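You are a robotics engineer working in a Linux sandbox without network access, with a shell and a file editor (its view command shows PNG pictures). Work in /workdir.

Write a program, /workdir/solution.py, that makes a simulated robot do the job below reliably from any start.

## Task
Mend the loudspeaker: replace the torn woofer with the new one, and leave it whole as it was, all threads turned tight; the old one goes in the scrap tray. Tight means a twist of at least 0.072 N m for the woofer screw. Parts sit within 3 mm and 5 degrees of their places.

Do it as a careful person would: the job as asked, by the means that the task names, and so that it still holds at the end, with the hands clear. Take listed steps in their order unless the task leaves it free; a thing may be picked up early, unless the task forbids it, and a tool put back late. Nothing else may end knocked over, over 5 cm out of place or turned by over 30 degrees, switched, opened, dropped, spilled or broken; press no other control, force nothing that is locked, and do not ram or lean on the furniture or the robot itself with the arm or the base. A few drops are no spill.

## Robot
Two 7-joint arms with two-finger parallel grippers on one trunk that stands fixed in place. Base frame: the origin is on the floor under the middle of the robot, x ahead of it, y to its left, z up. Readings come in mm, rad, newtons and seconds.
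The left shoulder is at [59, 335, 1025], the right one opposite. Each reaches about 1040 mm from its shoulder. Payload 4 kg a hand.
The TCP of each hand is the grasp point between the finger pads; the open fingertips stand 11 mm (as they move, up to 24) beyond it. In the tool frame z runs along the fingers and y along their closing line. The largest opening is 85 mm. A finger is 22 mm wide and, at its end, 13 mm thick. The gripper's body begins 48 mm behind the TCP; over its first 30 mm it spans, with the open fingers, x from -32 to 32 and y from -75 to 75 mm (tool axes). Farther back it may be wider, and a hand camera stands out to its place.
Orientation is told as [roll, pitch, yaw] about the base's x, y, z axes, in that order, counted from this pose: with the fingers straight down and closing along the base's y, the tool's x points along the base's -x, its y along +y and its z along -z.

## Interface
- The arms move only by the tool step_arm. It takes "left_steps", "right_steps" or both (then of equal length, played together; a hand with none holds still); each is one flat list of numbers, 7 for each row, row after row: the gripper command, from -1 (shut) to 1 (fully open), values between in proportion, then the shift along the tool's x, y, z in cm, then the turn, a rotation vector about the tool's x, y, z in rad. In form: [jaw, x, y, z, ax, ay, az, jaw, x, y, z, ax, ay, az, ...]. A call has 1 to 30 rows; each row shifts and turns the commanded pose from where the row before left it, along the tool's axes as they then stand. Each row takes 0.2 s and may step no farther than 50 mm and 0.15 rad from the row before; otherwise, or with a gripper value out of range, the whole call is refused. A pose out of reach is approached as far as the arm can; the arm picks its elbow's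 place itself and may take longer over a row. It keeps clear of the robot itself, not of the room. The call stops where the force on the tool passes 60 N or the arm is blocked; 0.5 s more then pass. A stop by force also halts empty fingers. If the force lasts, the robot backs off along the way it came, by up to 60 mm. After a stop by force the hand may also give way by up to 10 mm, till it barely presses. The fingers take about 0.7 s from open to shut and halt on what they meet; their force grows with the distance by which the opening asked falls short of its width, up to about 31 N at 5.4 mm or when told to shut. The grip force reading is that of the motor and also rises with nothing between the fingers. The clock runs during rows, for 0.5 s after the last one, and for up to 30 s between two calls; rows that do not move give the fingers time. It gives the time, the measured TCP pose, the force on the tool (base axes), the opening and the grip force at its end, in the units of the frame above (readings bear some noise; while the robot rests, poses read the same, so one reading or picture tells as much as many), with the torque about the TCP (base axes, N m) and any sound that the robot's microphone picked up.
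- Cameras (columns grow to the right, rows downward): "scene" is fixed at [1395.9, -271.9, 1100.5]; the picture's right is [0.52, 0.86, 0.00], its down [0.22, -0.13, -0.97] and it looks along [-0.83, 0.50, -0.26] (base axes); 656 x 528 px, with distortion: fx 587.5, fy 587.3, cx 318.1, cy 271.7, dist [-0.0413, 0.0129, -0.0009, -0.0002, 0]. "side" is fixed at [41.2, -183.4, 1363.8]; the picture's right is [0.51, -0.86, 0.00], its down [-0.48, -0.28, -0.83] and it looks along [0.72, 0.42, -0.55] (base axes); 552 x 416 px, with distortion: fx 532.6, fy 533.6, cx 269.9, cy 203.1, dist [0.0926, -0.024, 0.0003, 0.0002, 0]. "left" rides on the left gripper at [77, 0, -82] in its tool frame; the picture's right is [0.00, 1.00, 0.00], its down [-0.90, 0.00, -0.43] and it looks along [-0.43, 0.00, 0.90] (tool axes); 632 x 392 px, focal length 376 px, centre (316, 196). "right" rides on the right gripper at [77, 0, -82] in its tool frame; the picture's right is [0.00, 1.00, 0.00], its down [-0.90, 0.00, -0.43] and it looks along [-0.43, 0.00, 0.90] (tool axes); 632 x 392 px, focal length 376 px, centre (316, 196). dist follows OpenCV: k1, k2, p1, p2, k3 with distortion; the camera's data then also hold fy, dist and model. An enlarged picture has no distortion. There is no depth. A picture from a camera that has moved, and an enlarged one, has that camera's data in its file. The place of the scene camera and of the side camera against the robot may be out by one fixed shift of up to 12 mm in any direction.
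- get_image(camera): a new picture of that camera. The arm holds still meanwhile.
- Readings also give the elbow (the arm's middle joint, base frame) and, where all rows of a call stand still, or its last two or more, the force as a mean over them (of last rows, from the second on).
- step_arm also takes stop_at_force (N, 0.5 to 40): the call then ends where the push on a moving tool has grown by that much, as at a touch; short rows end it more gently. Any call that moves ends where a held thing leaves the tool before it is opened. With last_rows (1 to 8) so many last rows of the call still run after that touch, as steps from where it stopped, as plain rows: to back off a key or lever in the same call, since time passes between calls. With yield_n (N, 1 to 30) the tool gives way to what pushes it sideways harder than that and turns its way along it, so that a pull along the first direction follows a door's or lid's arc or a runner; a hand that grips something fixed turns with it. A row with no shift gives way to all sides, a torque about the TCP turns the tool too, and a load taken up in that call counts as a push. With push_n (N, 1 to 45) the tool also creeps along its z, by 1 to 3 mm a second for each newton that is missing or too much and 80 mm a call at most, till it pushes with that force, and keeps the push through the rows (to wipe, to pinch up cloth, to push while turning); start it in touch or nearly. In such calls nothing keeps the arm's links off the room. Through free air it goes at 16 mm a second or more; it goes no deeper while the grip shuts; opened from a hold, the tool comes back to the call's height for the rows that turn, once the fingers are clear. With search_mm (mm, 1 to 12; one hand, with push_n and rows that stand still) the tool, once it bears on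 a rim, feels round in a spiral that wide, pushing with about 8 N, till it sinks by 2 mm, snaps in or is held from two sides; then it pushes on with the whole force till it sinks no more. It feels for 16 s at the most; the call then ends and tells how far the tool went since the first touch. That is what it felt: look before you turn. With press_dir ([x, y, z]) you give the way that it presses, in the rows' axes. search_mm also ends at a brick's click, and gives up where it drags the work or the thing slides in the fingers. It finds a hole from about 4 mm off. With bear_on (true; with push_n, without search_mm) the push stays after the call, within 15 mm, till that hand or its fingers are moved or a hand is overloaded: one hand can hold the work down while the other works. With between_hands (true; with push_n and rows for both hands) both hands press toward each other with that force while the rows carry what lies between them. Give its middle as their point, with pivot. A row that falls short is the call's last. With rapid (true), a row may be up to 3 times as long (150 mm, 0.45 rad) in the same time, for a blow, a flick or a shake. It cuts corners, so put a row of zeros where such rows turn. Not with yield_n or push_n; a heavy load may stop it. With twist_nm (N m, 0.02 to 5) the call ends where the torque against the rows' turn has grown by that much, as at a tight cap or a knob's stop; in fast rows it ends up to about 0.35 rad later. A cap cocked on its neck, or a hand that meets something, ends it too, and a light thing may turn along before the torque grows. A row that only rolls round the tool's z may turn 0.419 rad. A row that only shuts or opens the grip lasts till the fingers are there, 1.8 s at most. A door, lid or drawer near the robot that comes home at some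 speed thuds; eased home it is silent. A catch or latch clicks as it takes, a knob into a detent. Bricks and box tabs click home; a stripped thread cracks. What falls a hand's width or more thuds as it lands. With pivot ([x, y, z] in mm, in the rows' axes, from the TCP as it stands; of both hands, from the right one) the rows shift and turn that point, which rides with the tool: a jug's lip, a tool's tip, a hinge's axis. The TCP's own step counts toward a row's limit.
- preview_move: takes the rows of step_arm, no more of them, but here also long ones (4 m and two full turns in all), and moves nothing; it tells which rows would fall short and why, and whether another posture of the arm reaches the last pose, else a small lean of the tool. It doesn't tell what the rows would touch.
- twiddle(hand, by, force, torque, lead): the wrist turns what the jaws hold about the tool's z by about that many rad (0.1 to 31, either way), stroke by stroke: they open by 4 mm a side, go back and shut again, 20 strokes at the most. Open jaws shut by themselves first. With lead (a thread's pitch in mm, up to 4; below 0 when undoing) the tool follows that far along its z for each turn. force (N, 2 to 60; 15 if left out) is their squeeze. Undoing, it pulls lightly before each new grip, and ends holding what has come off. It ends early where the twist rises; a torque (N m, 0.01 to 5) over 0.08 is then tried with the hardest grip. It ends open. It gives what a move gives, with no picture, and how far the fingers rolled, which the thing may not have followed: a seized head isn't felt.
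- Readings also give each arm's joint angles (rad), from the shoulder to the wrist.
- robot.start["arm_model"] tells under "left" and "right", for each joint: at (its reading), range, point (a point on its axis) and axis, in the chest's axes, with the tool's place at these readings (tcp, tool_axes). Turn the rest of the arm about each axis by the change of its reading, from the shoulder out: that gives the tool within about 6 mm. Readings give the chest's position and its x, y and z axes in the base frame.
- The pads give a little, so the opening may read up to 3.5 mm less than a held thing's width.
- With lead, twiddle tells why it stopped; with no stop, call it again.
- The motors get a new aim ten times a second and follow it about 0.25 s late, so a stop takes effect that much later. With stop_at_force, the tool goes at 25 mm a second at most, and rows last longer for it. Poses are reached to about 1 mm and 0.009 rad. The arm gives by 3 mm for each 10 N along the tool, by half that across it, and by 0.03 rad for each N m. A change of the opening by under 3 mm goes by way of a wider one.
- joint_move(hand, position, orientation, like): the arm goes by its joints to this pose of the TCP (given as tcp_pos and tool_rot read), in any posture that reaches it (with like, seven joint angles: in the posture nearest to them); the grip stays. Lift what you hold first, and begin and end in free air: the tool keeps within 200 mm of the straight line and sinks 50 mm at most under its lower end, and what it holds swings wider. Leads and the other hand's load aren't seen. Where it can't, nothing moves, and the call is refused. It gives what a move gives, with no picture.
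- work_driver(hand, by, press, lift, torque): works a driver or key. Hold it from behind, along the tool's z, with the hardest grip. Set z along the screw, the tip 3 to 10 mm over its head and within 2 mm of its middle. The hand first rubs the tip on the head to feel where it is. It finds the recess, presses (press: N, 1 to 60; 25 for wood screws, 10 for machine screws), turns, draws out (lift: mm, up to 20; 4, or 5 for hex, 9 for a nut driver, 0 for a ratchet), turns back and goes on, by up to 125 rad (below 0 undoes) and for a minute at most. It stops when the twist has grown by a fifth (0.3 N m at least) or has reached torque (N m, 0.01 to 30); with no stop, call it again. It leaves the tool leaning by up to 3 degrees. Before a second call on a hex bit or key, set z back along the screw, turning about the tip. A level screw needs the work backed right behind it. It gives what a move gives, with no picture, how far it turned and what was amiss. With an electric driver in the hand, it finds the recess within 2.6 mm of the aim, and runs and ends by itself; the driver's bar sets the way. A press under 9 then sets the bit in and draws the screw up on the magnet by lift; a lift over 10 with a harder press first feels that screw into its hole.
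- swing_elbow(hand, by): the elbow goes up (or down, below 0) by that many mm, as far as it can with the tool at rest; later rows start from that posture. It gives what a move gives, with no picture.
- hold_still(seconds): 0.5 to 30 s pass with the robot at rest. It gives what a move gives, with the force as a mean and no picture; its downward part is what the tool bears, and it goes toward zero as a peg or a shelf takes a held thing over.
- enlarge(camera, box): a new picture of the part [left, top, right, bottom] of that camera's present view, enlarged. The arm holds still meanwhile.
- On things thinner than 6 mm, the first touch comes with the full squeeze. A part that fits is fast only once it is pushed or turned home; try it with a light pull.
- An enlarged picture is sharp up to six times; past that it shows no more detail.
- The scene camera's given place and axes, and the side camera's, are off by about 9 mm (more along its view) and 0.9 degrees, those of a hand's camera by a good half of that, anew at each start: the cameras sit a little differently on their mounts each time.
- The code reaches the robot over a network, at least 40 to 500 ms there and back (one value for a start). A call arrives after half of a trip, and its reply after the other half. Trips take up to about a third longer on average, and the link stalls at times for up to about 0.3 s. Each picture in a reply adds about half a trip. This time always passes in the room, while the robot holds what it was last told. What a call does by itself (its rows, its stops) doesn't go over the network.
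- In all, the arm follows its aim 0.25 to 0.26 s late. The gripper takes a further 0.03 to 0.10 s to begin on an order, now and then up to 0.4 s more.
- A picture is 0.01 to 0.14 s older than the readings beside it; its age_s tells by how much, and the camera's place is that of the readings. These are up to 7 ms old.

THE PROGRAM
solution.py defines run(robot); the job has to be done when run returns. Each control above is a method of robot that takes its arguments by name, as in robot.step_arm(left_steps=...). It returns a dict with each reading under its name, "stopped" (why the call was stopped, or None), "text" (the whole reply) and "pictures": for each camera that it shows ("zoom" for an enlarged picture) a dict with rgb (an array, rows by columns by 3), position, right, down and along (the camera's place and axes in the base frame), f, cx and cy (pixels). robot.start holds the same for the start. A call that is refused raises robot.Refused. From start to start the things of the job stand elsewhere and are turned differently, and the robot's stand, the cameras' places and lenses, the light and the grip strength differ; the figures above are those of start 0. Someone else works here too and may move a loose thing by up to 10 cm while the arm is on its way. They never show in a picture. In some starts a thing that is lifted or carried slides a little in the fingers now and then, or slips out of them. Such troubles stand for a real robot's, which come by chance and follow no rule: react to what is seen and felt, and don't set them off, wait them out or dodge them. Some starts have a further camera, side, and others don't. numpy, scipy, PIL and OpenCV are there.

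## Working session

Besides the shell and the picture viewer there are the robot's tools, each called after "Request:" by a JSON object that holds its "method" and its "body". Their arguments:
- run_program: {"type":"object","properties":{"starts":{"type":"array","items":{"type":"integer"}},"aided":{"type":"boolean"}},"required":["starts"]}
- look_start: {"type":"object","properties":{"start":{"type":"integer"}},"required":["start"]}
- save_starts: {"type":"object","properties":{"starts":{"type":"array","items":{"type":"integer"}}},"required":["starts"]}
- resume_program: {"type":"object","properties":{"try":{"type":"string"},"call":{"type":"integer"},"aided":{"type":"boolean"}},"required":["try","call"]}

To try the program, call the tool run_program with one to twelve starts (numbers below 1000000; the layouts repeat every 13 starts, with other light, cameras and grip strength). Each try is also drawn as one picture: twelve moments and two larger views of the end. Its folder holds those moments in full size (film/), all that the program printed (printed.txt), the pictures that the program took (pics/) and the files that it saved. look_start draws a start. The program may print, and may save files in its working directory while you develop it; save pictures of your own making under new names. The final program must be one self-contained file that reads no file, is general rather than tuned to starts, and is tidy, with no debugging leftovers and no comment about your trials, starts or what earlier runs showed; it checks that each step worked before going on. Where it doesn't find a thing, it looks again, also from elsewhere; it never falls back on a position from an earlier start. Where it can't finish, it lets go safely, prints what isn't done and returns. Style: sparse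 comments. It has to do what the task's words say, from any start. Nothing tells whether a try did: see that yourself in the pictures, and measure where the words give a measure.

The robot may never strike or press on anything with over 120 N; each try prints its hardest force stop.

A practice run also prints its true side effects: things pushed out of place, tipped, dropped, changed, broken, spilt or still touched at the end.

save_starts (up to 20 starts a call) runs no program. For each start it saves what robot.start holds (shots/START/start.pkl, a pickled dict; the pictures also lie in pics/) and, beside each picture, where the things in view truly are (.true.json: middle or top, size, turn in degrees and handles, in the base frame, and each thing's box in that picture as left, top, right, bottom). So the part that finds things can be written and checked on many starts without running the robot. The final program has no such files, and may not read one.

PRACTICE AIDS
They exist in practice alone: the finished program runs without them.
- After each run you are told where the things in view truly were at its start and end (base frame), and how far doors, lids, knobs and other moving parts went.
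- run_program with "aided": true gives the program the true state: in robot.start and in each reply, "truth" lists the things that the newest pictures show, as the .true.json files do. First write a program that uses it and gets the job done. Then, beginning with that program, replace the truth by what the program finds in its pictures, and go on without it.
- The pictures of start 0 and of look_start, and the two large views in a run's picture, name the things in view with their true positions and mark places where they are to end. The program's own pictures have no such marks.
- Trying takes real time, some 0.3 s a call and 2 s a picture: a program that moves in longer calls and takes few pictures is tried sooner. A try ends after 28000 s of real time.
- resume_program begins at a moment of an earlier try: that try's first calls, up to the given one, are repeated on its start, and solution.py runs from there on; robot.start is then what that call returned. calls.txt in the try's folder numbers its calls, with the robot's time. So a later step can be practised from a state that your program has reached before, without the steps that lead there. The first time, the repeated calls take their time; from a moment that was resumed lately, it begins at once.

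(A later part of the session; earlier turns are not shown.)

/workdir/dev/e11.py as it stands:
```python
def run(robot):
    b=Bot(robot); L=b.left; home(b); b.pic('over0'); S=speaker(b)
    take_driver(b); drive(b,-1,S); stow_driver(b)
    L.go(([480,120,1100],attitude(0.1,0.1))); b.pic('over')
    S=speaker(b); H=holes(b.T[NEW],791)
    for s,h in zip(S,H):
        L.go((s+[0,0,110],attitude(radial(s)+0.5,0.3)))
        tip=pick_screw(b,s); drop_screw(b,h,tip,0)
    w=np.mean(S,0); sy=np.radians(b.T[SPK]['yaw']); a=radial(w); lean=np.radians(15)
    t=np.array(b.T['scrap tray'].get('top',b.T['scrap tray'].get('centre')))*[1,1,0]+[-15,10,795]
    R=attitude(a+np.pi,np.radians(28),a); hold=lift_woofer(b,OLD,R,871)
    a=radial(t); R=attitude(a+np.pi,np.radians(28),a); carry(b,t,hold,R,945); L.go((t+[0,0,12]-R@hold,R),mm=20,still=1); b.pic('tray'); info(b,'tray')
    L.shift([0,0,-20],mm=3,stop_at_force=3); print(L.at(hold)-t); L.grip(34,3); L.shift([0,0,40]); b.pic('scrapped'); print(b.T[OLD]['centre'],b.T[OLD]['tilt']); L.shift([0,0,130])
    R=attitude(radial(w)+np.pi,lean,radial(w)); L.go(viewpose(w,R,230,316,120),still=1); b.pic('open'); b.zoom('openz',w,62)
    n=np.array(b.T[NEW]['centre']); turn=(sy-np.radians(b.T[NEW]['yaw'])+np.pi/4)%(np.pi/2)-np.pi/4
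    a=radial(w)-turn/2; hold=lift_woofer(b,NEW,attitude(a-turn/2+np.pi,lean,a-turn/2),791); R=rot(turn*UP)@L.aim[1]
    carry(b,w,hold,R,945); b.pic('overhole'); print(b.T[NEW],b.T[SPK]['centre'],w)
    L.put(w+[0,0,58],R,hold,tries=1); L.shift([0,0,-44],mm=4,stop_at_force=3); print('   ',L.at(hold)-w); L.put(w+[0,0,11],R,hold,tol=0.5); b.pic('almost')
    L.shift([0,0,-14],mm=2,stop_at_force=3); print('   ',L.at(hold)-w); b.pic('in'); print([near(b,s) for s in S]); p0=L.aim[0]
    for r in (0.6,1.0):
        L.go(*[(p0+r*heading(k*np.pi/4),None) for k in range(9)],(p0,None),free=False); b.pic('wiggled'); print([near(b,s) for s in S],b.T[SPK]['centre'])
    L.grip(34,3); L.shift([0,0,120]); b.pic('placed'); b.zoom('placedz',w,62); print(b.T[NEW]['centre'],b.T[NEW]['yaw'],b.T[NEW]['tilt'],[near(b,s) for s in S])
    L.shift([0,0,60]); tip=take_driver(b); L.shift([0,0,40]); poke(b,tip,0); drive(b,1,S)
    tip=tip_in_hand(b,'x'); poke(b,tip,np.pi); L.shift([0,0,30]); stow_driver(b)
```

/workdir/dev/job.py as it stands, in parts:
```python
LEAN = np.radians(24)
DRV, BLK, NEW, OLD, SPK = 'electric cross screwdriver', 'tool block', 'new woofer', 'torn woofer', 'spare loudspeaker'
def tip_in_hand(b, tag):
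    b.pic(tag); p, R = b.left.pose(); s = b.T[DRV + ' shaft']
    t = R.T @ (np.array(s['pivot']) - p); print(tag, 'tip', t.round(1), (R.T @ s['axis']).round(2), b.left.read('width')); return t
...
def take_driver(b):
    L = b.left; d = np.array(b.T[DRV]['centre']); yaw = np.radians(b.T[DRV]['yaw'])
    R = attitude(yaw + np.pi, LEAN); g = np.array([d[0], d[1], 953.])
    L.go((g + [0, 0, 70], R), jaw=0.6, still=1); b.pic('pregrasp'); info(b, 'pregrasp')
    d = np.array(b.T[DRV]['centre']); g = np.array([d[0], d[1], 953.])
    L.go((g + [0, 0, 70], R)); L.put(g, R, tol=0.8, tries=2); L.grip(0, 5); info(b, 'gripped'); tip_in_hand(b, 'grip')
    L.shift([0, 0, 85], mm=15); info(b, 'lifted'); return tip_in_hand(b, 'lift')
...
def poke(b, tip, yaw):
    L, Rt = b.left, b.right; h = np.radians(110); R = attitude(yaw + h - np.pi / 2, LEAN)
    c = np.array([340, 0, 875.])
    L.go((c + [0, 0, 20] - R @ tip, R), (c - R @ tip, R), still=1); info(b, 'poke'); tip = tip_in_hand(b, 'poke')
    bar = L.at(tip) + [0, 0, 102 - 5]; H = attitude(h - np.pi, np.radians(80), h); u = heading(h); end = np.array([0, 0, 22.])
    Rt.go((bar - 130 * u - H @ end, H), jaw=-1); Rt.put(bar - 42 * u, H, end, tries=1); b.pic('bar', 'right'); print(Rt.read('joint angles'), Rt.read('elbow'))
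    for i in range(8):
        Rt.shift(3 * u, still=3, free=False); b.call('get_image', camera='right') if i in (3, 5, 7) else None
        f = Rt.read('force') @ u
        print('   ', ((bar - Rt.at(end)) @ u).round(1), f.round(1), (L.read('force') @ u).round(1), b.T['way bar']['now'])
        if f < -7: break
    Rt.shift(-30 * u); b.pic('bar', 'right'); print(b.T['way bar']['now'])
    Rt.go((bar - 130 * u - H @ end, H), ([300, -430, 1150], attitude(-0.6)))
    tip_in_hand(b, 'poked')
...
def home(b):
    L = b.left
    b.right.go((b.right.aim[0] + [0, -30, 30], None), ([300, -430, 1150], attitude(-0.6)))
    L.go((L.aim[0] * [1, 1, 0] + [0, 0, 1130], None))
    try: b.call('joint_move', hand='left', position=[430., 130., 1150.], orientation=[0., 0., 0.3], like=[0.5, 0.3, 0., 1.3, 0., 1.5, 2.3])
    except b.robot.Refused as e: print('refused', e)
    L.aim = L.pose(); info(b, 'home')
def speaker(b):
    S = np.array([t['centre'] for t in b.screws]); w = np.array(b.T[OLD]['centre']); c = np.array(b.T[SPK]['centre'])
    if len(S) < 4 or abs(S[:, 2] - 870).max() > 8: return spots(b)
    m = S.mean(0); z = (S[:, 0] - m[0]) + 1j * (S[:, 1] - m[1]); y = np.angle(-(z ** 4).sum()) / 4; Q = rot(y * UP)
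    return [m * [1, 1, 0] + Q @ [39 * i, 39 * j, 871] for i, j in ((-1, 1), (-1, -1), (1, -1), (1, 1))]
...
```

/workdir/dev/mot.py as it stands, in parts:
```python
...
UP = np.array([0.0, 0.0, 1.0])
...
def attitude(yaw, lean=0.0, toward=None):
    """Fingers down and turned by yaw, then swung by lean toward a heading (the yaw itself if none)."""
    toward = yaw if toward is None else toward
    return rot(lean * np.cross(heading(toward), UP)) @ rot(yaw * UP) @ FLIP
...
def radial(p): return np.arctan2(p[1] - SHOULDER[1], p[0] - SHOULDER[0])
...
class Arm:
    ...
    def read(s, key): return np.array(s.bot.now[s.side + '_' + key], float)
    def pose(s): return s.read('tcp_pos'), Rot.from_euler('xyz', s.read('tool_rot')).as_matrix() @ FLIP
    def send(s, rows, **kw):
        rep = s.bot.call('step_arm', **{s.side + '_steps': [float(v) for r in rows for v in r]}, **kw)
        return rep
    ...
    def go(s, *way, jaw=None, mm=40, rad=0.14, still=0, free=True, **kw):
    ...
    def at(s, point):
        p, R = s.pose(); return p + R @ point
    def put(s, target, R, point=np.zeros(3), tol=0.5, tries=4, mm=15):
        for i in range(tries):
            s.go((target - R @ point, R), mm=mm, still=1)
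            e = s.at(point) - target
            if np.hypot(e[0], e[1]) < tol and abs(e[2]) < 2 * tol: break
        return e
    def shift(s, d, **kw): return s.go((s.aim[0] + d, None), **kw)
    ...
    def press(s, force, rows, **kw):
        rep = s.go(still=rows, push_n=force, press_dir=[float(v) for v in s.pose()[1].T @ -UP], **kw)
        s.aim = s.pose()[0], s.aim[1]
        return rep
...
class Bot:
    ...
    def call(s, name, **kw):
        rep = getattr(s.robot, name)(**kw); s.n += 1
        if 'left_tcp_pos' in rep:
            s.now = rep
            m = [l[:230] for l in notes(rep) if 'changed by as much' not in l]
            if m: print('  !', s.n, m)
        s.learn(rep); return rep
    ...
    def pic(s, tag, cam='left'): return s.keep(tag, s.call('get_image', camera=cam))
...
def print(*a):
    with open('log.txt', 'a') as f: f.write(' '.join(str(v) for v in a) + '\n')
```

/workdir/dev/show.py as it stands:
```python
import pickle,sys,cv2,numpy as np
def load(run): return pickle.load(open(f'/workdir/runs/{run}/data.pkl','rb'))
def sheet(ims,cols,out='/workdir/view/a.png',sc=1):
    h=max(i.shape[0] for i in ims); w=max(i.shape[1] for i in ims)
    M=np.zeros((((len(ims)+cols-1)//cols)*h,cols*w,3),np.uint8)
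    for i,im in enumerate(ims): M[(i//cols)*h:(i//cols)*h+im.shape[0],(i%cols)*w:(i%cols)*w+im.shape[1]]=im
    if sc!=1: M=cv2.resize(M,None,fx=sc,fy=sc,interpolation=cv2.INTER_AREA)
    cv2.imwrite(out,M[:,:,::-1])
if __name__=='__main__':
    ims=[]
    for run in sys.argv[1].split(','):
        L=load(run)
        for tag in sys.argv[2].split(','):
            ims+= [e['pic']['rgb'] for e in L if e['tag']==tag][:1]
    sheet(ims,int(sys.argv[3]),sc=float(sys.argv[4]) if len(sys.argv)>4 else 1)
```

```bash
cd /workdir; for r in 1 6; do echo == $r; cat runs/017_start$r/log.txt | sed 's/array(//g; s/ el \[.*//' | tr -s ' ' | cut -c1-160 | grep -v "^stow\|^pregrasp\|^gripped\|^lifted\|^above\|^carry\|^grip\|^lift tip\|^ lift\|^screw gr\|^poke\|^ [0-9][0-9]\.[0-9] " | awk '/^\[\(\[/{f=1} f' | head -76; done
```

```text
== 1
[([597.0, 13.0, 872.0], 0), ([595.0, 91.0, 872.0], 0), ([675.0, 16.0, 872.0], 0), ([673.0, 94.0, 872.0], 0)]
in 65 111.9 [ 359.9 233.9 1006.4] F [ 0.4 -0.3 -2.7] w 42.0
[361.60447299 232.03017291 799.60266317]
[361.0, 229.0, 899.0] 1 [404.0, 235.0, 775.0]
 screw [-0.3 -0.2 7.4] 0
 in [-0.8 -0.1 -6.6] [ 0.7 -0.2 0.2]
 screw [ 0. -0. -4.] 0 [437.0, -4.0, 773.0] 0
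 screw [ 0.1 -0.1 7.9] 0
 in [ 0.2 -0.4 -6.8] [0.4 1.1 0. ]
 screw [ 0. 0. -4.] 0 [437.0, -4.0, 773.0] 0
 screw [-0.2 -0.8 7.2] 0
 in [-0.5 0.3 0. ] [ 0.4 -0.6 -0.2]
 screw [ 2. 2. -48.] 78 [437.0, -4.0, 773.0] 0
 screw [ 0.8 -0.6 7.8] 1
 in [-1.4 -0.6 -6.9] [ 0.1 -0.6 0.1]
 screw [-1. -2. -4.] 0 [438.0, -5.0, 773.0] 0
[635.0, 52.0, 920.0] 0
tray 166 232.2 [811. 40.3 829.7] F [ 0. -0.4 -4.4] w 19.9
[ 0.40341503 0.55758235 -0.0487253 ]
[821.0, 36.0, 777.0] 0
[438.0, -5.0, 839.0] 0
{'name': 'new woofer', 'centre': [638.0, 54.0, 925.0], 'size': [98.0, 98.0, 67.0], 'yaw': 93.0, 'tilt': 0, 'foot_top_z': [891.0, 959.0]} [634.0, 93.0, 806.0] [6
 [-2.20819817 0.33788686 15.4055909 ]
 [-0.43812505 -0.72236349 0.20545479]
[([ 2.2, -0.2, 3. ]), 34), ([-0.3, -0.3, 1. ]), 0), ([-0.2, -0.8, 1. ]), 0), ([-75.7, -2.7, 3. ]), 34)]
[([ 2.2, -0.2, 2. ]), 35), ([-0.3, -0.3, 1. ]), 0), ([-0.2, -0.8, 1. ]), 0), ([-75.7, -2.7, 2. ]), 35)] [634.0, 93.0, 806.0]
[([ 2.2, -0.2, 3. ]), 37), ([-0.3, -0.3, 1. ]), 0), ([-0.2, -0.8, 1. ]), 0), ([-75.7, -2.7, 3. ]), 37)] [634.0, 93.0, 806.0]
[635.0, 53.0, 853.0] 92.0 0 [([ 2.2, -0.2, 2. ]), 36), ([-0.3, -0.3, 1. ]), 0), ([-0.2, -0.8, 1. ]), 0), ([-75.7, -2.7, 2. ]), 36)]
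[-0.335 0.836 -0.431 1.983 -1.009 1.279 2.658] [ 347.7 -437.3 1308.4]
 ! 228 ['heard: click']
5.0
over tip [ 86. -2.8 187.8] [-0.41 0.01 -0.91] 42.0
 seat (0, 0) [ 1.3 -0.4 4.8]
 tip [ 2.3 -1. -1.9] [-0.5 -1.1 5.9] [ 0.44 -0.23 0.11] 21054.0
 tip [ 3.8 -0.8 -1.7] [1.2 0.6 7.8] [ 0.08 -0.08 0.04] 20450.1
 tip [ 4.7 -1. -2. ] [0.5 0.2 9.7] [-0.1 0.41 0.05] 19799.1
 tip [ 4.4 -1.6 -10.7] [ 0.7 -1.6 7.4] [-0.02 -0.32 0.14] 19376.0
 tip [ 3.5 -1.5 -10.5] [-0.3 -0.6 10.2] [0.05 0.28 0.06] 18606.4
 tip [ 3. -1.6 -10.5] [ 1.1 -0.4 8.8] [-0.09 -0.1 0.15] 17752.1
 tip [ 2.4 -1.5 -10.5] [ 0.8 -0.2 6.7] [-0.13 -0.41 -0.01] 16867.2
over tip [ 87. -1.3 186.5] [-0.41 0.01 -0.91] 42.0
 seat (0, 0) [-0.5 -0.3 6.9]
 tip [-0.1 -0.1 5.2] [-0.6 0.5 8.6] [0.08 0.14 0.02] 15979.8
 tip [-0.4 -0.4 3.1] [-0.7 -0.3 7.6] [0.12 0.18 0. ] 14993.6
 tip [ 2.6 -0.5 0.5] [-0.1 0.3 7.5] [-0.06 -0.03 0.25] 14303.0
 tip [ 4.3 -1.1 -0.1] [0.1 0.8 9.2] [0.28 0.07 0.16] 13840.3
 tip [ 4.3 -1.3 -1. ] [ 0.5 0. 11.2] [0.15 0.07 0.06] 13382.4
 tip [ 3.9 -0.9 -0.8] [1.4 0.4 8.3] [ 0.2 -0.41 0.04] 12927.2
 tip [ 4.6 -1.4 -1.9] [-0.3 -0.5 8.1] [-0.32 -0.29 0. ] 12509.6
over tip [ 86.8 -0.9 183.1] [-0.42 0.01 -0.91] 42.0
 seat (0, 0) [ 0.1 -0.3 6.3]
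 tip [ 0.1 -0.1 5.1] [-0.8 0.6 8.9] [0.09 0.11 0. ] 11792.8
 tip [ 0.2 -0.2 2.9] [-0.3 0.2 8.6] [0.13 0.12 0.02] 10871.3
 tip [ 1.6 -0.6 1.1] [ 2.9 -0.6 10.1] [0.14 0.81 0.12] 10125.0
 tip [ 4.5 -0.6 -0.5] [1.4 0.2 9.3] [-0.14 -0.18 0.33] 9662.2
 tip [ 4.6 -0.9 -1.1] [1.5 0.4 8.2] [-0.08 -0.17 0.26] 9199.9
 tip [ 5.7 -1.1 -2.2] [ 2.1 -0.5 6.4] [-0.18 -0.54 0.13] 8745.5
 tip [ 4.4 -0.8 -2.7] [1.1 0.3 9.5] [-0.03 -0.15 0.16] 8292.4
over tip [ 86.7 -1.3 179.8] [-0.43 0. -0.9 ] 42.0
 seat (0, 0) [ 0.1 -0.5 1. ]
 tip [ 1.6 2.5 -0.3] [-0.8 2.7 9.8] [0.34 0.12 0.01] 7478.7
 tip [ 3.3 2.5 -0.1] [-0.6 1.8 9. ] [ 0.34 -0.04 0.02] 6333.2
 tip [ 3.5 2.4 -0.1] [-0.5 1.2 9.6] [ 0.36 -0.02 -0.01] 5208.0
 tip [ 3.7 2.3 -0.1] [-0.2 1.1 9.1] [ 0.32 0. -0.02] 4076.8
 tip [ 3.4 2.3 -0.1] [0.2 1.2 8.8] [ 0.27 0.04 -0.03] 2952.2
 tip [ 3.7 2.3 -0.1] [0.7 0.6 8.6] [ 0.34 -0.03 0.01] 1836.5
 tip [ 3.6 2.2 -0.1] [0.3 0.5 7.7] [ 0.32 -0.03 -0.03] 689.1
[([671.0, 14.0, 867.0], 0), ([593.0, 13.0, 867.0], 0), ([478.0, 37.0, 743.0], 78), ([600.0, 78.0, 873.0], 58)]
x tip [ 86.4 -0.7 179. ] [-0.44 0.01 -0.9 ] 42.0
[-0.344 0.845 -0.431 1.988 -1.005 1.278 2.674] [ 352.1 -441.4 1304.9]
 ! 309 ['heard: click']
-5.0
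in 326 464.9 [355.7 230.2 945.2] F [-0.5 -0.2 -1.6] w 42.0
[362.10779274 231.33043045 746.37248098]
[358.0, 231.0, 899.0] 2 [404.0, 235.0, 775.0]
== 6
[([601.0, 1.0, 872.0], 0), ([600.0, 79.0, 872.0], 0), ([678.0, 1.0, 872.0], 0), ([678.0, 79.0, 872.0], 0)]
in 54 109.4 [ 389.4 210.5 1011.5] F [ 1. -0.3 -2.5] w 42.1
[378.38938664 213.807202 798.52178795]
[380.0, 215.0, 899.0] 1 [419.0, 202.0, 775.0]
 screw [ 0.2 -0.3 7.8] 1
 in [ 0.2 0.1 -6.8] [-0.5 0.6 0.5]
 screw [ 0. -0.1 -4. ] 0 [441.0, 21.0, 773.0] 0
 screw [ 0.4 -0.3 7.2] 1
 in [ 0.1 0.1 -6.7] [ 1.1 0.5 -0.4]
 screw [ 0.1 0. -4. ] 0 [441.0, 21.0, 773.0] 0
 screw [-0.1 -0.5 7.3] 1
 in [ 1.1 0.5 -6.1] [-0.7 0. -0.7]
 screw [ 1. -0.9 -4. ] 0 [441.0, 21.0, 773.0] 0
 screw [ 0.3 -0.3 7.1] 1
 in [ 0.7 0.2 -6.1] [-0.7 0.3 0. ]
 screw [-0.1 -0. -4. ] 0 [441.0, 21.0, 773.0] 0
[639.0, 39.0, 920.0] 0
tray 147 241.7 [810.7 39.4 828.1] F [ 1. 1. -4.6] w 20.2
[ 0.41563272 -0.114645 0.1092951 ]
[820.0, 35.0, 777.0] 0
[440.0, 20.0, 839.0] 0
{'name': 'new woofer', 'centre': [640.0, 39.0, 927.0], 'size': [98.0, 98.0, 67.0], 'yaw': -180.0, 'tilt': 0, 'foot_top_z': [893.0, 961.0]} [639.0, 80.0, 806.0] 
 [-0.74262796 -0.92909875 15.21211587]
 [-0.41459541 -0.37992531 3.07831327]
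[([ 1.9, -0.9, 3. ]), 36), ([-0.4, 0.1, 1. ]), 0), ([-0.4, -0.1, 1. ]), 0), ([-0.1, -0.1, 1. ]), 0)]
[([1.9, 0.1, 3. ]), 36), ([-0.4, 0.1, 1. ]), 0), ([-0.4, -0.1, 1. ]), 0), ([-0.1, -0.1, 1. ]), 0)] [639.0, 80.0, 806.0]
[([ 1.9, -0.9, 3. ]), 39), ([-0.4, 0.1, 1. ]), 0), ([-0.4, -0.1, 1. ]), 0), ([-0.1, -0.1, 1. ]), 0)] [639.0, 80.0, 806.0]
[639.0, 40.0, 853.0] 180.0 0 [([ 1.9, -2.9, 2. ]), 48), ([-0.4, 0.1, 1. ]), 0), ([-0.4, -0.1, 1. ]), 0), ([-0.1, -0.1, 1. ]), 0)]
[-0.325 0.836 -0.414 1.997 -1.021 1.281 2.683] [ 352.1 -433.6 1308.6]
 ! 203 ['heard: click']
5.0
over tip [ 82.5 2.1 189.6] [-0.4 -0.01 -0.92] 42.0
 seat (0, 0) [0.2 0.8 2. ]
 tip [ 1.1 0.4 -0.6] [-1. 1.1 7.5] [0.34 0.13 0.05] 21496.5
 tip [ 0.7 0.1 -9.4] [-0.3 0. 8.6] [0.01 0.15 0.32] 21058.0
 tip [ 1.2 0.2 -9.4] [-0.2 0. 8.1] [0.14 0.21 0.1 ] 20432.1
 tip [ 1.9 0.4 -9.5] [0.2 1.3 6.2] [-0.54 -0.58 -0.05] 19470.6
 tip [ 2.7 0.6 -9.5] [-0.2 1.1 10.6] [0.54 0.02 0.15] 18476.6
 tip [ 2.6 0.8 -9.5] [-0.4 0.7 9.8] [0.16 0.1 0.05] 17527.1
 tip [ 3.1 0.8 -9.6] [0.8 0.6 7.2] [-0.13 -0.12 0.12] 16549.4
over tip [ 85. 0.9 189. ] [-0.42 -0.01 -0.91] 42.0
 seat (0, 0) [ 0.8 -0.4 1. ]
 tip [ 2.4 -3.3 0.1] [-1.2 -0.4 9. ] [-0.03 0.09 -0.02] 15716.1
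 tip [ 2.3 -3.4 0.1] [-1.4 0.2 8.5] [-0.04 0.17 -0.02] 14474.6
 tip [ 2.3 -3.4 0.1] [-0.6 -0.4 8.7] [-0.05 0.22 0. ] 13197.5
 tip [ 2.4 -3.7 0.1] [-0.9 -0.6 9.2] [-0.07 0.13 -0.01] 11962.3
 tip [ 2.6 -3.1 0.1] [-0.7 -0.3 9.5] [ 0.01 0.08 -0.03] 10751.9
 tip [ 2.3 -3.4 0.1] [-0.6 0.4 8. ] [-0.07 0.09 0. ] 9491.0
 tip [ 2.6 -3.4 0.1] [-1.3 -0.9 7.7] [-0.07 0.11 0.03] 8296.6
over tip [ 85.6 0.6 189.1] [-0.42 -0.01 -0.91] 42.0
 seat (0, 0) [ 0.4 -0. 0.9]
 tip [ 0.7 0.1 -40.8] [ 0.4 -0.3 -3. ] [0.03 0. 0.02] 8036.1
 tip [ 0.2 0.6 -80.4] [-0.1 -0.4 -3.2] [0. 0.01 0.01] 8036.1
 tip [ 3.4 0.4 -113.4] [2.4 0. 3.9] [-0.01 -0.05 -0.05] 8036.1
 tip [ 3.6 0.2 -113.3] [1.5 1.9 8.3] [0.02 0.06 0. ] 8036.1
 tip [ 3.600e+00 1.000e-01 -1.133e+02] [ 1.4 1.9 10.5] [ 0.06 0.09 -0.04] 8036.1
 tip [ 3.600e+00 1.000e-01 -1.133e+02] [ 0.9 1.4 10. ] [ 0.06 0.08 -0.03] 8036.1
 tip [ 3.6 -0. -113.3] [1. 1.5 8.6] [ 0.01 0.04 -0.02] 8036.1
over tip [ 85.8 1.3 189.3] [-0.41 0. -0.91] 42.0
 seat (0, 0) [-0. 0.1 1.1]
 tip [ -0.6 0.2 -40.6] [-0.3 -0.3 -3.1] [ 0.01 -0.01 -0.03] 8036.1
 tip [ 0.2 0.5 -80.8] [-0.4 0.3 -3.5] [ 0.01 -0.02 0.01] 8036.1
 tip [ 4.4 0.2 -113.6] [3.8 0.3 0.6] [ 0.03 -0.22 0.01] 8036.1
 tip [ 4.5 -0.2 -113.7] [1.3 1.9 8.3] [ 0.11 0.05 -0.02] 8036.1
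 tip [ 4.5 -0.3 -113.7] [1.8 1.3 9.9] [0.08 0.08 0.01] 8036.1
 tip [ 4.5 -0.4 -113.7] [2.1 0.8 7.4] [ 0.04 0.01 -0.04] 8036.1
 tip [ 4.5 -0.5 -113.7] [0.8 1.5 9.2] [ 0.08 0.05 -0.05] 8036.1
[([629.0, 83.0, 872.0], 0), ([629.0, 5.0, 872.0], 0), ([529.0, 67.0, 873.0], 78), ([551.0, 6.0, 872.0], 0)]
x tip [ 85.4 0.5 189.5] [-0.42 0. -0.91] 42.0
[-0.387 0.71 -0.375 2.283 -1.033 1.267 2.854] [ 310. -439.7 1344.6]
5.0
in 306 497.7 [ 463.6 179.4 1001.8] F [-1.7 0.2 -3.5] w 42.2
[379.59849884 212.24121013 810.75889782]
 ! 307 ['heard: click, thud, click']
[335.0, 97.0, 761.0] 90 [419.0, 193.0, 775.0]
```

```bash
cd /workdir; python3 - <<'E'
import sys; sys.path.insert(0,'dev')
from show import *
L=load('017_start6'); last=None
for i,e in enumerate(L):
    t=[t for t in e['truth'] if t['name']=='spare loudspeaker']
    if i>38 and i<62: print(i,e['tag'],e['read']['left_tcp_pos'],t[0]['centre'] if t else None)
L=load('017_start12'); tags=[e['tag'] for e in L]
sheet([L[tags.index(t)]['pic']['rgb'] for t in ('tray','scrapped','openz','overhole','almost','placedz')],3)
E
ls runs/017_start6/film
```

```text
39 open [589.4, 63.8, 1003.4] [639.0, 80.0, 806.0]
40 openz [589.4, 63.8, 1003.4] [639.0, 80.0, 806.0]
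41 preplug [436.0, 25.2, 841.9] [639.0, 80.0, 806.0]
42 plug [435.7, 23.0, 812.7] [639.0, 80.0, 806.0]
43 lifted [435.3, 22.3, 878.1] [639.0, 80.0, 806.0]
44 overhole [635.2, 42.4, 966.6] [639.0, 80.0, 806.0]
45 almost [633.9, 42.4, 904.3] [639.0, 80.0, 806.0]
46 in [633.9, 42.2, 895.8] [639.0, 80.0, 806.0]
47 wiggled [633.9, 43.1, 896.3] [639.0, 80.0, 806.0]
48 wiggled [634.2, 42.8, 895.8] [639.0, 80.0, 806.0]
49 placed [631.9, 42.4, 1016.6] [639.0, 80.0, 806.0]
50 placedz [631.9, 42.4, 1016.6] [639.0, 80.0, 806.0]
51 pregrasp [379.4, 215.5, 1021.1] [639.0, 80.0, 806.0]
52 grip [380.9, 215.7, 953.5] [639.0, 80.0, 806.0]
53 lift [379.4, 215.2, 1037.2] [639.0, 80.0, 806.0]
54 poke [338.3, -2.5, 1081.7] [639.0, 80.0, 806.0]
55 bar [338.3, -2.4, 1081.9] [639.0, 80.0, 806.0]
56 bar [337.9, -2.9, 1082.1] [639.0, 80.0, 806.0]
57 poked [337.9, -2.6, 1082.2] [639.0, 80.0, 806.0]
58 carry [337.9, -2.6, 1082.2] [639.0, 80.0, 806.0]
59 over [599.5, 76.8, 1152.8] [639.0, 80.0, 806.0]
60 over [600.2, 1.0, 1104.2] [591.0, 85.0, 806.0]
61 over [679.7, 0.0, 1117.5] [591.0, 85.0, 806.0]
00_0s.png
01_29s.png
02_59s.png
03_79s.png
04_112s.png
05_140s.png
06_175s.png
07_223s.png
08_279s.png
09_331s.png
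10_413s.png
11_502s.png
```

View /workdir/view/a.png

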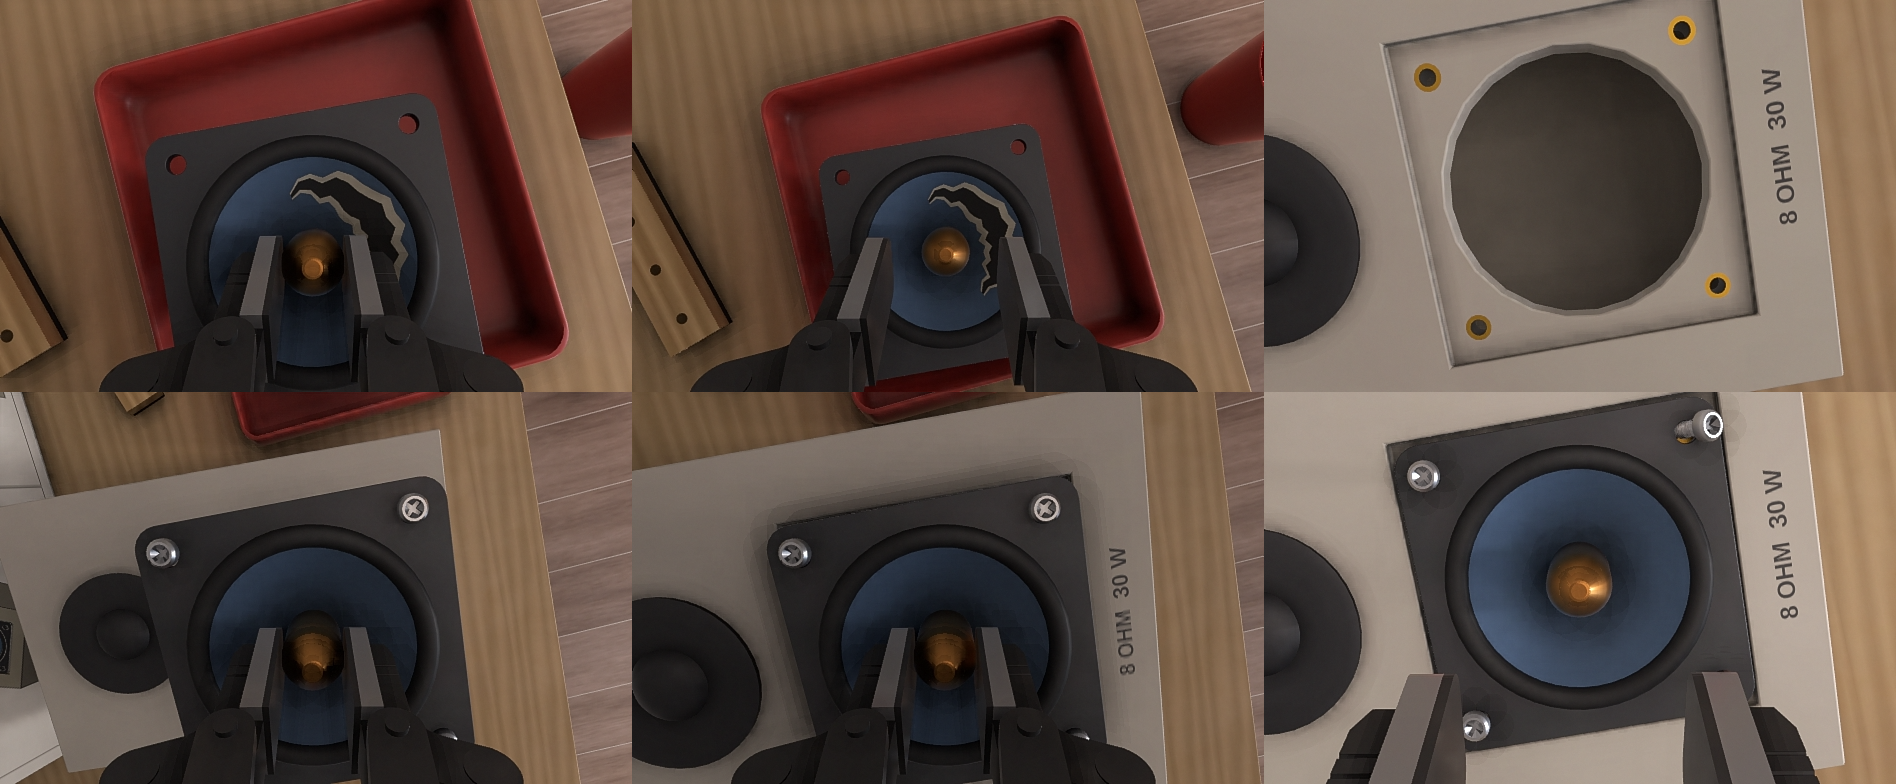

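```bash
cd /workdir; cat > dev/e12.py <<'E'
def seat(b,s,top):
    L=b.left; R=attitude(radial(s)+0.7,LEAN); tip=tip_in_hand(b,'over')
    L.go((L.at(tip)*[1,1,0]+[0,0,max(L.at(tip)[2],915)]-L.aim[1]@tip,None),(s+[0,0,44]-R@tip,R),still=1); tip=tip_in_hand(b,'over')
    for off in ((0,0),(1.3,0),(-1.3,0),(0,1.3),(0,-1.3)):
        L.put(s+[*off,top+5],R,tip,tol=0.7); L.press(3,8); z=(L.at(tip)-s).round(1); print('   seat',off,z)
        if z[2]<top-1.3: break
        L.shift([0,0,14]); L.aim=L.pose()
    return tip
def st(b,s,tip,tag=''):
    L=b.left; b.call('get_image',camera='scene'); t=min(b.screws,key=lambda t:np.linalg.norm(t['centre']-s))
    print('   ',tag,b.now['clock'],(L.at(tip)-s).round(1),L.read('force'),L.read('torque'),'screw',t['centre'][2],t['yaw'],'shaft',b.T[DRV+' shaft']['now'],(b.now['stopped'] or '')[:90])
def turn(b,a,n,**kw):
    L=b.left; R=L.pose()[1]; d=[float(v) for v in R.T@-UP]; extra=kw.pop('extra',[])
    if 'push_n' in kw: kw['press_dir']=d
    try: L.send([[-1,0,0,0,*(R.T@UP*a/n)]]*n+[[-1,*(R.T@UP*z/10),0,0,0] for z in extra],**kw)
    except b.robot.Refused as e: print('refused',e)
    L.aim=L.pose()
def run(robot):
    b=Bot(robot); L=b.left; home(b); b.pic('over0'); S=speaker(b)
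    take_driver(b); L.shift([0,0,40]); tip=tip_in_hand(b,'x'); L.go((S[0]+[-60,0,80]-attitude(0.5,LEAN)@tip,attitude(0.5,LEAN)))
    for i,s in enumerate(S):
        tip=seat(b,s,4); st(b,s,tip,'seated')
        if i==0:
            for k in range(6): turn(b,0.12,2,push_n=4); L.go(still=4,free=False); st(b,s,tip,'handturn')
        turn(b,0.02,8,push_n=12,twist_nm=0.06); st(b,s,tip,'twist'); L.press(12,5); st(b,s,tip,'undo'); L.shift([0,0,45],mm=10)
    L.shift([0,0,45]); poke(b,tip_in_hand(b,'x'),0)
    for i,s in enumerate(S):
        tip=seat(b,s,5.5); st(b,s,tip,'seated')
        if i==0:
            for k in range(8): L.press(8,3); st(b,s,tip,'slow')
        if i==1:
            turn(b,-0.03,30,push_n=10,twist_nm=0.1); st(b,s,tip,'twist')
        if i==2:
            turn(b,-0.03,26,push_n=10,twist_nm=0.1,last_rows=2,extra=[6,6]); st(b,s,tip,'twist last')
        if i==3:
            turn(b,-0.03,30,push_n=20,twist_nm=0.1); st(b,s,tip,'twist hard')
        L.shift([0,0,25],mm=10); L.aim=L.pose(); st(b,s,tip,'off')
        tip=seat(b,s,4)
        for k in range(6): turn(b,0.12,2,push_n=4); L.go(still=4,free=False); st(b,s,tip,'handturn')
        L.shift([0,0,45],mm=10)
E
cat dev/mot.py dev/job.py dev/e12.py > solution.py; python3 -c "import solution"
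```

```text
(no output)
```

Request:
{"method": "run_program", "body": {"starts": [1], "aided": true}}

```text
start 1: the program ran to its end; ended at 450 s after 407 calls; force stops 0; side effects: speaker tools power is still touched; picture: runs/018_start1/film.png
truly, at the start (base frame, mm): spare loudspeaker middle [634.0, 93.0, 806.0], turned 2.0 degrees; new woofer middle [437.0, -4.0, 773.0], turned 90.0 degrees; woofer screw middle [597.0, 13.0, 867.0], turned 2.0 degrees; woofer screw middle [595.0, 91.0, 867.0], turned 2.0 degrees; woofer screw middle [675.0, 15.0, 867.0], turned 2.0 degrees; woofer screw middle [673.0, 93.0, 867.0], turned 2.0 degrees; torn woofer middle [635.0, 53.0, 853.0], turned 2.0 degrees; scrap tray top [835.0, 25.0, 744.0], turned 0.0 degrees; cross screwdriver middle [445.0, 238.0, 841.0], turned 5.0 degrees; electric cross screwdriver middle [362.0, 232.0, 899.0], turned 5.0 degrees; way bar (green end pushed in: it drives in; red: o middle [361.0, 237.0, 848.0], slid to -5.0 (shut -5.0, open 5.0); electric cross screwdriver shaft middle [362.0, 231.0, 795.0], turned to -0.0 degrees (shut 0.0, open 360.0); tool block middle [404.0, 235.0, 775.0], turned 5.0 degrees; leaflet middle [816.0, 370.0, 873.0], turned -6.0 degrees
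truly, at the end (base frame, mm): spare loudspeaker middle [634.0, 93.0, 806.0], turned 2.0 degrees; new woofer middle [437.0, -4.0, 773.0], turned 90.0 degrees; woofer screw middle [597.0, 13.0, 868.0], turned -79.0 degrees; woofer screw middle [675.0, 15.0, 870.0], turned -120.0 degrees; woofer screw middle [673.0, 93.0, 867.0], turned 117.0 degrees; torn woofer middle [635.0, 53.0, 853.0], turned 1.0 degrees; scrap tray top [835.0, 25.0, 744.0], turned 0.0 degrees; electric cross screwdriver middle [679.0, 94.0, 1031.0], turned -120.0 degrees; way bar (green end pushed in: it drives in; red: o middle [673.0, 95.0, 981.0], slid to 5.0 (shut -5.0, open 5.0); electric cross screwdriver shaft middle [677.0, 91.0, 927.0], turned to 2031.8 degrees (shut 0.0, open 360.0); cross screwdriver middle [445.0, 239.0, 841.0], turned 5.0 degrees; scrap tray middle [835.0, 25.0, 755.0], turned 0.0 degrees; screw stand middle [855.0, 183.0, 746.0], turned -7.0 degrees; leaflet middle [816.0, 370.0, 873.0], turned -6.0 degrees; tool block middle [404.0, 235.0, 775.0], turned 5.0 degrees
truly, parts that move: way bar (green end pushed in: it drives in; red: o slides from -5 (shut) to 5 (open) mm: -5 at the start, -5 to 5 on the way, 5 at the end; electric cross screwdriver shaft turns from 0 (shut) to 360 (open) degrees: -0 at the start, -0 to 8991.3 on the way, 2031.8 at the end
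```

```bash
cd /workdir; cat runs/018_start1/log.txt | sed 's/array(//g; s/ el \[.*//' | tr -s ' ' | cut -c1-200 | grep -v "^stow\|^pregrasp\|^gripped\|^lifted\|^above\|^carry\|^grip\|^lift tip\|^ lift\|^screw gr\|^poke\|^ [0-9][0-9]\.[0-9] "
```

```text
home 3 6.4 [ 430.1 130.2 1150.5] F [0.5 0.5 0.9] w 85.2
x tip [ 83. 0.5 189.4] [-0.4 -0. -0.92] 42.0
over tip [ 83.2 0.9 188.6] [-0.4 -0.01 -0.92] 42.0
over tip [ 83. 0.7 188.5] [-0.4 -0.01 -0.92] 42.0
 seat (0, 0) [0. 0.2 2.5]
 seated 32.9 [0. 0.2 2.5] [-0.8 0.2 2.1] [ 0.08 0.08 -0.01] screw 867.0 2.0 shaft 0.2 
 handturn 35.4 [0.1 0.1 1.4] [-0.5 1.9 -2.2] [ 0.24 0.21 -0.03] screw 867.0 10.0 shaft 81.6 
 handturn 37.8 [0. 0.2 1.7] [-0.8 1.8 2.1] [ 0.27 0.17 -0.06] screw 867.0 17.0 shaft 81.6 
 handturn 40.3 [-0.3 0.4 1.7] [-0.2 0.7 0.4] [ 0.11 0.02 -0.02] screw 867.0 24.0 shaft 81.6 
 handturn 42.8 [-0. 0.3 1.7] [0.3 1.1 2.4] [ 0.27 -0.03 0.01] screw 867.0 31.0 shaft 81.6 
 handturn 45.3 [-0.3 0.3 1.7] [ 0.1 1.6 -0.1] [ 0.2 -0.02 0. ] screw 867.0 37.0 shaft 81.6 
 handturn 47.7 [0.1 0.3 1.7] [-0.2 1.1 0.1] [0.25 0.04 0. ] screw 867.0 44.0 shaft 81.6 
 twist 50.1 [0.1 0.4 3.5] [-1.2 1.7 11.2] [ 0.32 0.3 -0.04] screw 869.0 -80.0 shaft 1036.2 
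 undo 51.9 [-0.1 0.5 6. ] [-1.1 1.6 10.2] [ 0.3 0.31 -0.02] screw 872.0 -61.0 shaft 2134.6 
over tip [ 83.5 0.6 189.4] [-0.4 -0. -0.91] 42.0
over tip [ 83.6 1.2 189. ] [-0.4 -0. -0.92] 42.0
 seat (0, 0) [-0. 0.7 1.4]
 seated 63.1 [-0. 0.7 1.4] [-0.7 0.2 2.2] [ 0.02 0.07 -0.01] screw 867.0 2.0 shaft 2467.9 
 twist 65.4 [-0.3 0.6 3.3] [-1.2 0.7 9.6] [0.14 0.26 0. ] screw 869.0 73.0 shaft 3271.2 
 undo 67.1 [-0.1 0.8 5.6] [-0.8 -0.1 9.5] [ 0.2 0.26 -0.01] screw 871.0 22.0 shaft 4302.9 
over tip [ 83. 1.4 188.9] [-0.41 -0. -0.91] 42.0
over tip [ 83.2 1. 188.5] [-0.41 -0.01 -0.91] 42.0
 seat (0, 0) [0.1 0.8 2.3]
 seated 74.3 [0.1 0.8 2.3] [0. 0.7 1.8] [ 0.13 -0.09 -0.04] screw 867.0 2.0 shaft 4635.4 
 twist 76.5 [-0.1 0.5 4. ] [ 0.5 0.8 10.3] [ 0.12 0.02 -0.04] screw 869.0 142.0 shaft 5506.8 
 undo 78.2 [-0.2 0.6 5.8] [-0.1 0.6 10.6] [ 0.09 -0.03 -0.01] screw 871.0 -22.0 shaft 6434.2 
over tip [ 83.5 0.6 189.2] [-0.4 -0.01 -0.92] 42.0
over tip [ 84. 1.2 188.5] [-0.41 -0. -0.91] 42.0
 seat (0, 0) [-0.5 0.7 2.2]
 seated 88.3 [-0.5 0.7 2.2] [ 0.1 -0.6 2.6] [0.04 0.08 0. ] screw 867.0 2.0 shaft 6575.9 
 twist 91.0 [-0.7 0.8 3.9] [-1.8 -0.8 11.5] [ 0.12 0.36 -0.01] screw 869.0 -37.0 shaft 7642.0 
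 undo 92.7 [-0.2 0.6 6.6] [-1.4 0.4 9.6] [0.07 0.27 0.03] screw 872.0 -50.0 shaft 8714.2 
x tip [ 84.1 0.6 188.2] [-0.4 -0. -0.91] 42.0
[-0.361 0.845 -0.466 1.998 -1.011 1.251 2.665] [ 348.9 -444.8 1306.8]
 ! 96 ['heard: click']
5.0
over tip [ 84.1 0.8 188.1] [-0.41 -0. -0.91] 42.0
over tip [ 83.9 1. 189.1] [-0.41 -0. -0.91] 42.0
 seat (0, 0) [0.5 0.4 5.4]
 seat (1.3, 0) [0.3 0.5 5.2]
 seat (-1.3, 0) [-0.9 -0. 5.4]
 seat (0, 1.3) [0.4 0.8 5.3]
 seat (0, -1.3) [-1.6 -1.9 8.3]
 seated 157.3 [-1.2 -1.7 20.8] [ 1.2 0.2 -3.8] [ 0.02 0. -0.02] screw 872.0 -82.0 shaft 8991.3 
 slow 158.6 [-1. -1. 11.5] [ 0. 0.2 -2.9] [ 0.01 -0.02 0.02] screw 872.0 -82.0 shaft 8991.3 
 slow 159.8 [-0.4 -0.2 5.4] [-0.6 0.5 3.4] [0.24 0.01 0.02] screw 872.0 -103.0 shaft 8971.7 
 slow 161.2 [0. 0.7 5. ] [0. 1. 4.4] [0.31 0. 0.01] screw 871.0 69.0 shaft 8784.7 
 slow 162.4 [-0.2 0.4 4.4] [-0.9 0.9 3.2] [0.32 0.12 0.01] screw 871.0 -155.0 shaft 8560.6 
 slow 163.8 [0.2 0.5 4. ] [-0.1 1.3 4.6] [ 0.28 0. -0.04] screw 870.0 -14.0 shaft 8342.8 
 slow 165.0 [-0. 0.4 3.2] [-0.6 1.3 5.6] [0.36 0.06 0.03] screw 870.0 84.0 shaft 8080.8 
 slow 166.3 [-0.5 0.5 3. ] [-0.5 1.4 3.7] [0.24 0.06 0.05] screw 872.0 -140.0 shaft 7812.2 
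 slow 167.6 [-0.4 0.4 2.6] [-0.6 1.5 4. ] [ 0.26 -0.01 -0.01] screw 872.0 -140.0 shaft 7623.0 
 off 168.9 [-0.2 -1.4 22.1] [ 0.1 0.5 -3.3] [ 0. -0.03 0. ] screw 869.0 -73.0 shaft 7557.8 
over tip [ 83.7 1.4 189.3] [-0.41 -0. -0.91] 42.0
over tip [ 84.3 1.2 188.4] [-0.41 -0. -0.91] 42.0
 seat (0, 0) [-1. 0.7 2.8]
 seat (1.3, 0) [ 1.4 -0.1 5.8]
 seat (-1.3, 0) [-0.7 0.4 2.7]
 seat (0, 1.3) [-0.3 0.7 2.6]
 handturn 197.6 [-0.6 0.5 2.6] [-0.2 0. 2.2] [-0.17 -0.01 0.05] screw 869.0 -69.0 shaft 7557.8 
 handturn 200.0 [-0.9 0.7 2.7] [0.9 0.4 0.3] [ 0.02 0.02 -0.01] screw 869.0 -63.0 shaft 7557.8 
 handturn 202.5 [-1.2 0.3 2.7] [-0.3 0.7 -1. ] [ 0.02 0.07 -0.01] screw 869.0 -58.0 shaft 7557.8 
 handturn 205.0 [-0.8 0.8 2.7] [ 0.6 -0.2 -0.6] [ 0.01 -0.09 0. ] screw 869.0 -51.0 shaft 7557.8 
 handturn 207.6 [-0.6 0.7 2.7] [-0.9 -0.1 1. ] [-0.01 0. -0.01] screw 872.0 -140.0 shaft 7557.8 
 handturn 210.1 [-0.8 -0.2 2.9] [ 0.2 -1.1 -0.4] [0.01 0.04 0.02] screw 869.0 -38.0 shaft 7557.8 
over tip [ 84. 0.7 188.8] [-0.41 -0.01 -0.91] 42.0
over tip [ 84. 0.6 188.2] [-0.41 -0.01 -0.91] 42.0
 seat (0, 0) [-0.5 0.2 7. ]
 seat (1.3, 0) [-0.1 -0.1 7.3]
 seat (-1.3, 0) [-0. -0.3 7. ]
 seat (0, 1.3) [0.1 0.4 7.2]
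 seat (0, -1.3) [-0.3 -0.1 7.1]
 seated 250.1 [-0.1 -1.3 18.6] [-0.2 0. -3.3] [0.02 0.02 0.03] screw 872.0 -19.0 shaft 7557.8 
 twist 256.8 [ 1.5 -0.7 5.3] [-0.2 1.1 6. ] [ 0.06 -0.03 0.04] screw 868.0 -3.0 shaft 5775.2 
 off 258.1 [-0.6 -1. 24. ] [-0.5 -0.9 -3.4] [0.03 0.01 0.01] screw 868.0 -99.0 shaft 5673.6 
over tip [ 83.5 0.6 188.4] [-0.4 -0.01 -0.91] 42.0
over tip [ 83.4 0.2 188.7] [-0.41 -0.01 -0.91] 42.0
 seat (0, 0) [ 0.4 -0.2 2.9]
 seat (1.3, 0) [ 0.5 -0.1 2.8]
 seat (-1.3, 0) [ 0.6 -0.1 2.7]
 seat (0, 1.3) [1. 0. 2.6]
 handturn 287.9 [1.3 0.1 2.7] [-0.2 -0.3 0.4] [ 0.02 -0.07 0.01] screw 868.0 -94.0 shaft 5673.6 
 handturn 290.3 [1.2 0. 2.6] [-0.5 1.3 2.7] [ 0.06 0.01 -0.01] screw 868.0 -89.0 shaft 5673.6 
 handturn 292.8 [1. 0.2 2.7] [-0.1 0.5 0.2] [-0.02 0. 0.01] screw 868.0 -85.0 shaft 5673.6 
 handturn 295.3 [1.2 0.5 2.6] [0.9 0.1 3.1] [ 0.05 -0.1 0.01] screw 868.0 -83.0 shaft 5673.6 
 handturn 297.8 [1.3 0.4 2.6] [-0.3 0.4 0.3] [0.03 0. 0.01] screw 868.0 -79.0 shaft 5673.6 
 handturn 300.3 [1.3 0.5 2.6] [-0.7 -0.4 0.2] [ 0. -0.01 0.01] screw 868.0 -79.0 shaft 5673.6 
over tip [ 83.6 1.4 189.2] [-0.41 -0. -0.91] 42.0
over tip [ 83.9 1. 188.5] [-0.41 -0. -0.91] 42.0
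 seat (0, 0) [-0.2 0.6 5.5]
 seat (1.3, 0) [ 1.9 -0.5 8.5]
 seat (-1.3, 0) [-0.1 0.6 5.4]
 seat (0, 1.3) [0.5 0.6 5.3]
 seat (0, -1.3) [0.2 0.2 5.7]
 seated 335.2 [-1.4 -0.9 16.9] [ 1. 0.3 -4.2] [ 0. -0.02 0. ] screw 871.0 105.0 shaft 5673.6 
refused last_rows goes with stop_at_force, without extend_with, and is less than the rows
 twist last 335.2 [-1.4 -0.9 16.9] [ 1. 0.3 -4.2] [ 0. -0.02 0. ] screw 871.0 105.0 shaft 5673.6 
 off 336.7 [-0.2 -0.9 42. ] [ 0.5 -0.4 -4. ] [0.01 0.01 0. ] screw 871.0 105.0 shaft 5673.6 
over tip [ 83.8 0.9 188.5] [-0.41 -0. -0.91] 42.0
over tip [ 84.6 0.5 188.7] [-0.4 0. -0.91] 42.0
 seat (0, 0) [ 0.1 -0.1 4.8]
 seat (1.3, 0) [-0.2 -0.1 4.9]
 seat (-1.3, 0) [-0.4 -0.1 5. ]
 seat (0, 1.3) [0.2 0.1 4.9]
 seat (0, -1.3) [-0.3 0.1 4.9]
 handturn 366.5 [ 2. -2.3 12.5] [-0.8 0.3 -3.6] [ 0.02 -0.01 0.03] screw 871.0 105.0 shaft 5673.6 
 handturn 369.0 [ 2.1 -0.7 8.5] [ 1.2 0.4 -3.2] [0.02 0. 0. ] screw 871.0 105.0 shaft 5673.6 
 handturn 371.5 [-0.1 -0.2 5.9] [-0.4 -0.3 0.4] [0.14 0.05 0.02] screw 871.0 105.0 shaft 5673.6 
 ! 336 ['left hand out of reach, approached as far as the arm can: row 2 (row 2: joint 4 at its end (1 is at the shoulder); short by 0.0 mm and 0.017 rad)']
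 handturn 373.9 [ 0.2 -0. 5.7] [0.2 0.8 3. ] [ 0.14 0.08 -0.01] screw 871.0 29.0 shaft 5596.8 
 ! 339 ['left hand out of reach, approached as far as the arm can: row 1 (row 1: joint 4 at its end (1 is at the shoulder); short by 0.0 mm and 0.052 rad)']
 handturn 376.2 [ 0.3 -0. 5.3] [-0.6 -0.2 1.6] [ 0.02 -0.04 0. ] screw 871.0 168.0 shaft 5374.3 
 ! 342 ['left hand out of reach, approached as far as the arm can: row 1 (row 1: joint 4 at its end (1 is at the shoulder); short by 0.0 mm and 0.052 rad)']
 handturn 378.5 [0.4 0.2 4.8] [0. 0.3 3. ] [-0.02 -0.02 0.02] screw 870.0 -54.0 shaft 5148.9 
 ! 345 ['left hand out of reach, approached as far as the arm can: row 1 (row 1: joint 4 at its end (1 is at the shoulder); short by 7.0 mm and 0.0 rad)']
over tip [ 84.6 0.6 188.2] [-0.41 -0.01 -0.91] 42.0
 ! 347 ['left hand out of reach, approached as far as the arm can: row 1 (row 1: joint 4 at its end (1 is at the shoulder); short by 35.0 mm and 0.0 rad)']
over tip [ 84.1 0.4 188.8] [-0.41 -0.01 -0.91] 42.0
 seat (0, 0) [0.7 0.4 6.4]
 seat (1.3, 0) [ 0.7 -0.2 6.5]
 seat (-1.3, 0) [ 0.1 -0.1 6.5]
 seat (0, 1.3) [0.8 0. 6.5]
 seat (0, -1.3) [ 0.3 -0.3 6.7]
 seated 417.8 [-0.8 -1. 19. ] [ 0.5 0. -4.3] [0.01 0. 0.02] screw 872.0 -142.0 shaft 5082.6 
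 twist hard 424.5 [ 6.6 1.9 -0.9] [ 1.4 0.8 13.1] [ 0.2 -0.71 0.01] screw 867.0 120.0 shaft 2200.9 
 off 425.7 [-0.1 -1. 5.3] [ 0.3 -0.1 -3.8] [ 0. -0.01 0.02] screw 867.0 117.0 shaft 2031.7 
over tip [ 88. 1.2 183.1] [-0.44 -0.01 -0.9 ] 42.0
over tip [ 88.3 1.1 182.5] [-0.43 -0.01 -0.9 ] 42.0
 seat (0, 0) [-0.5 -0.1 2.4]
 handturn 436.0 [-0.3 -0.1 2.4] [ 0.1 -0.1 0.7] [ 0.04 0.02 -0.01] screw 867.0 117.0 shaft 2031.7 
 handturn 438.6 [-0.3 -0.1 2.5] [-1.9 0.4 2.5] [0.11 0.21 0.02] screw 867.0 117.0 shaft 2031.7 
 handturn 441.1 [0. 0.1 2.5] [0.2 1.3 0.7] [ 0.25 0.08 -0.05] screw 867.0 117.0 shaft 2031.7 
 handturn 443.5 [-0. -0.2 2.5] [-1.4 1.8 1.4] [ 0.26 0.22 -0.01] screw 867.0 117.0 shaft 2031.7 
 handturn 446.0 [-0.1 0.2 2.4] [0. 2.9 1.7] [ 0.41 0.22 -0.02] screw 867.0 117.0 shaft 2031.7 
 handturn 448.5 [0.1 0.1 2.2] [-0.5 1. -1.1] [ 0.31 0.24 -0.01] screw 867.0 117.0 shaft 2031.7 
 ! 406 ['left hand out of reach, approached as far as the arm can: row 1 (row 1: joint 4 at its end (1 is at the shoulder); short by 4.0 mm and 0.0 rad)']
```

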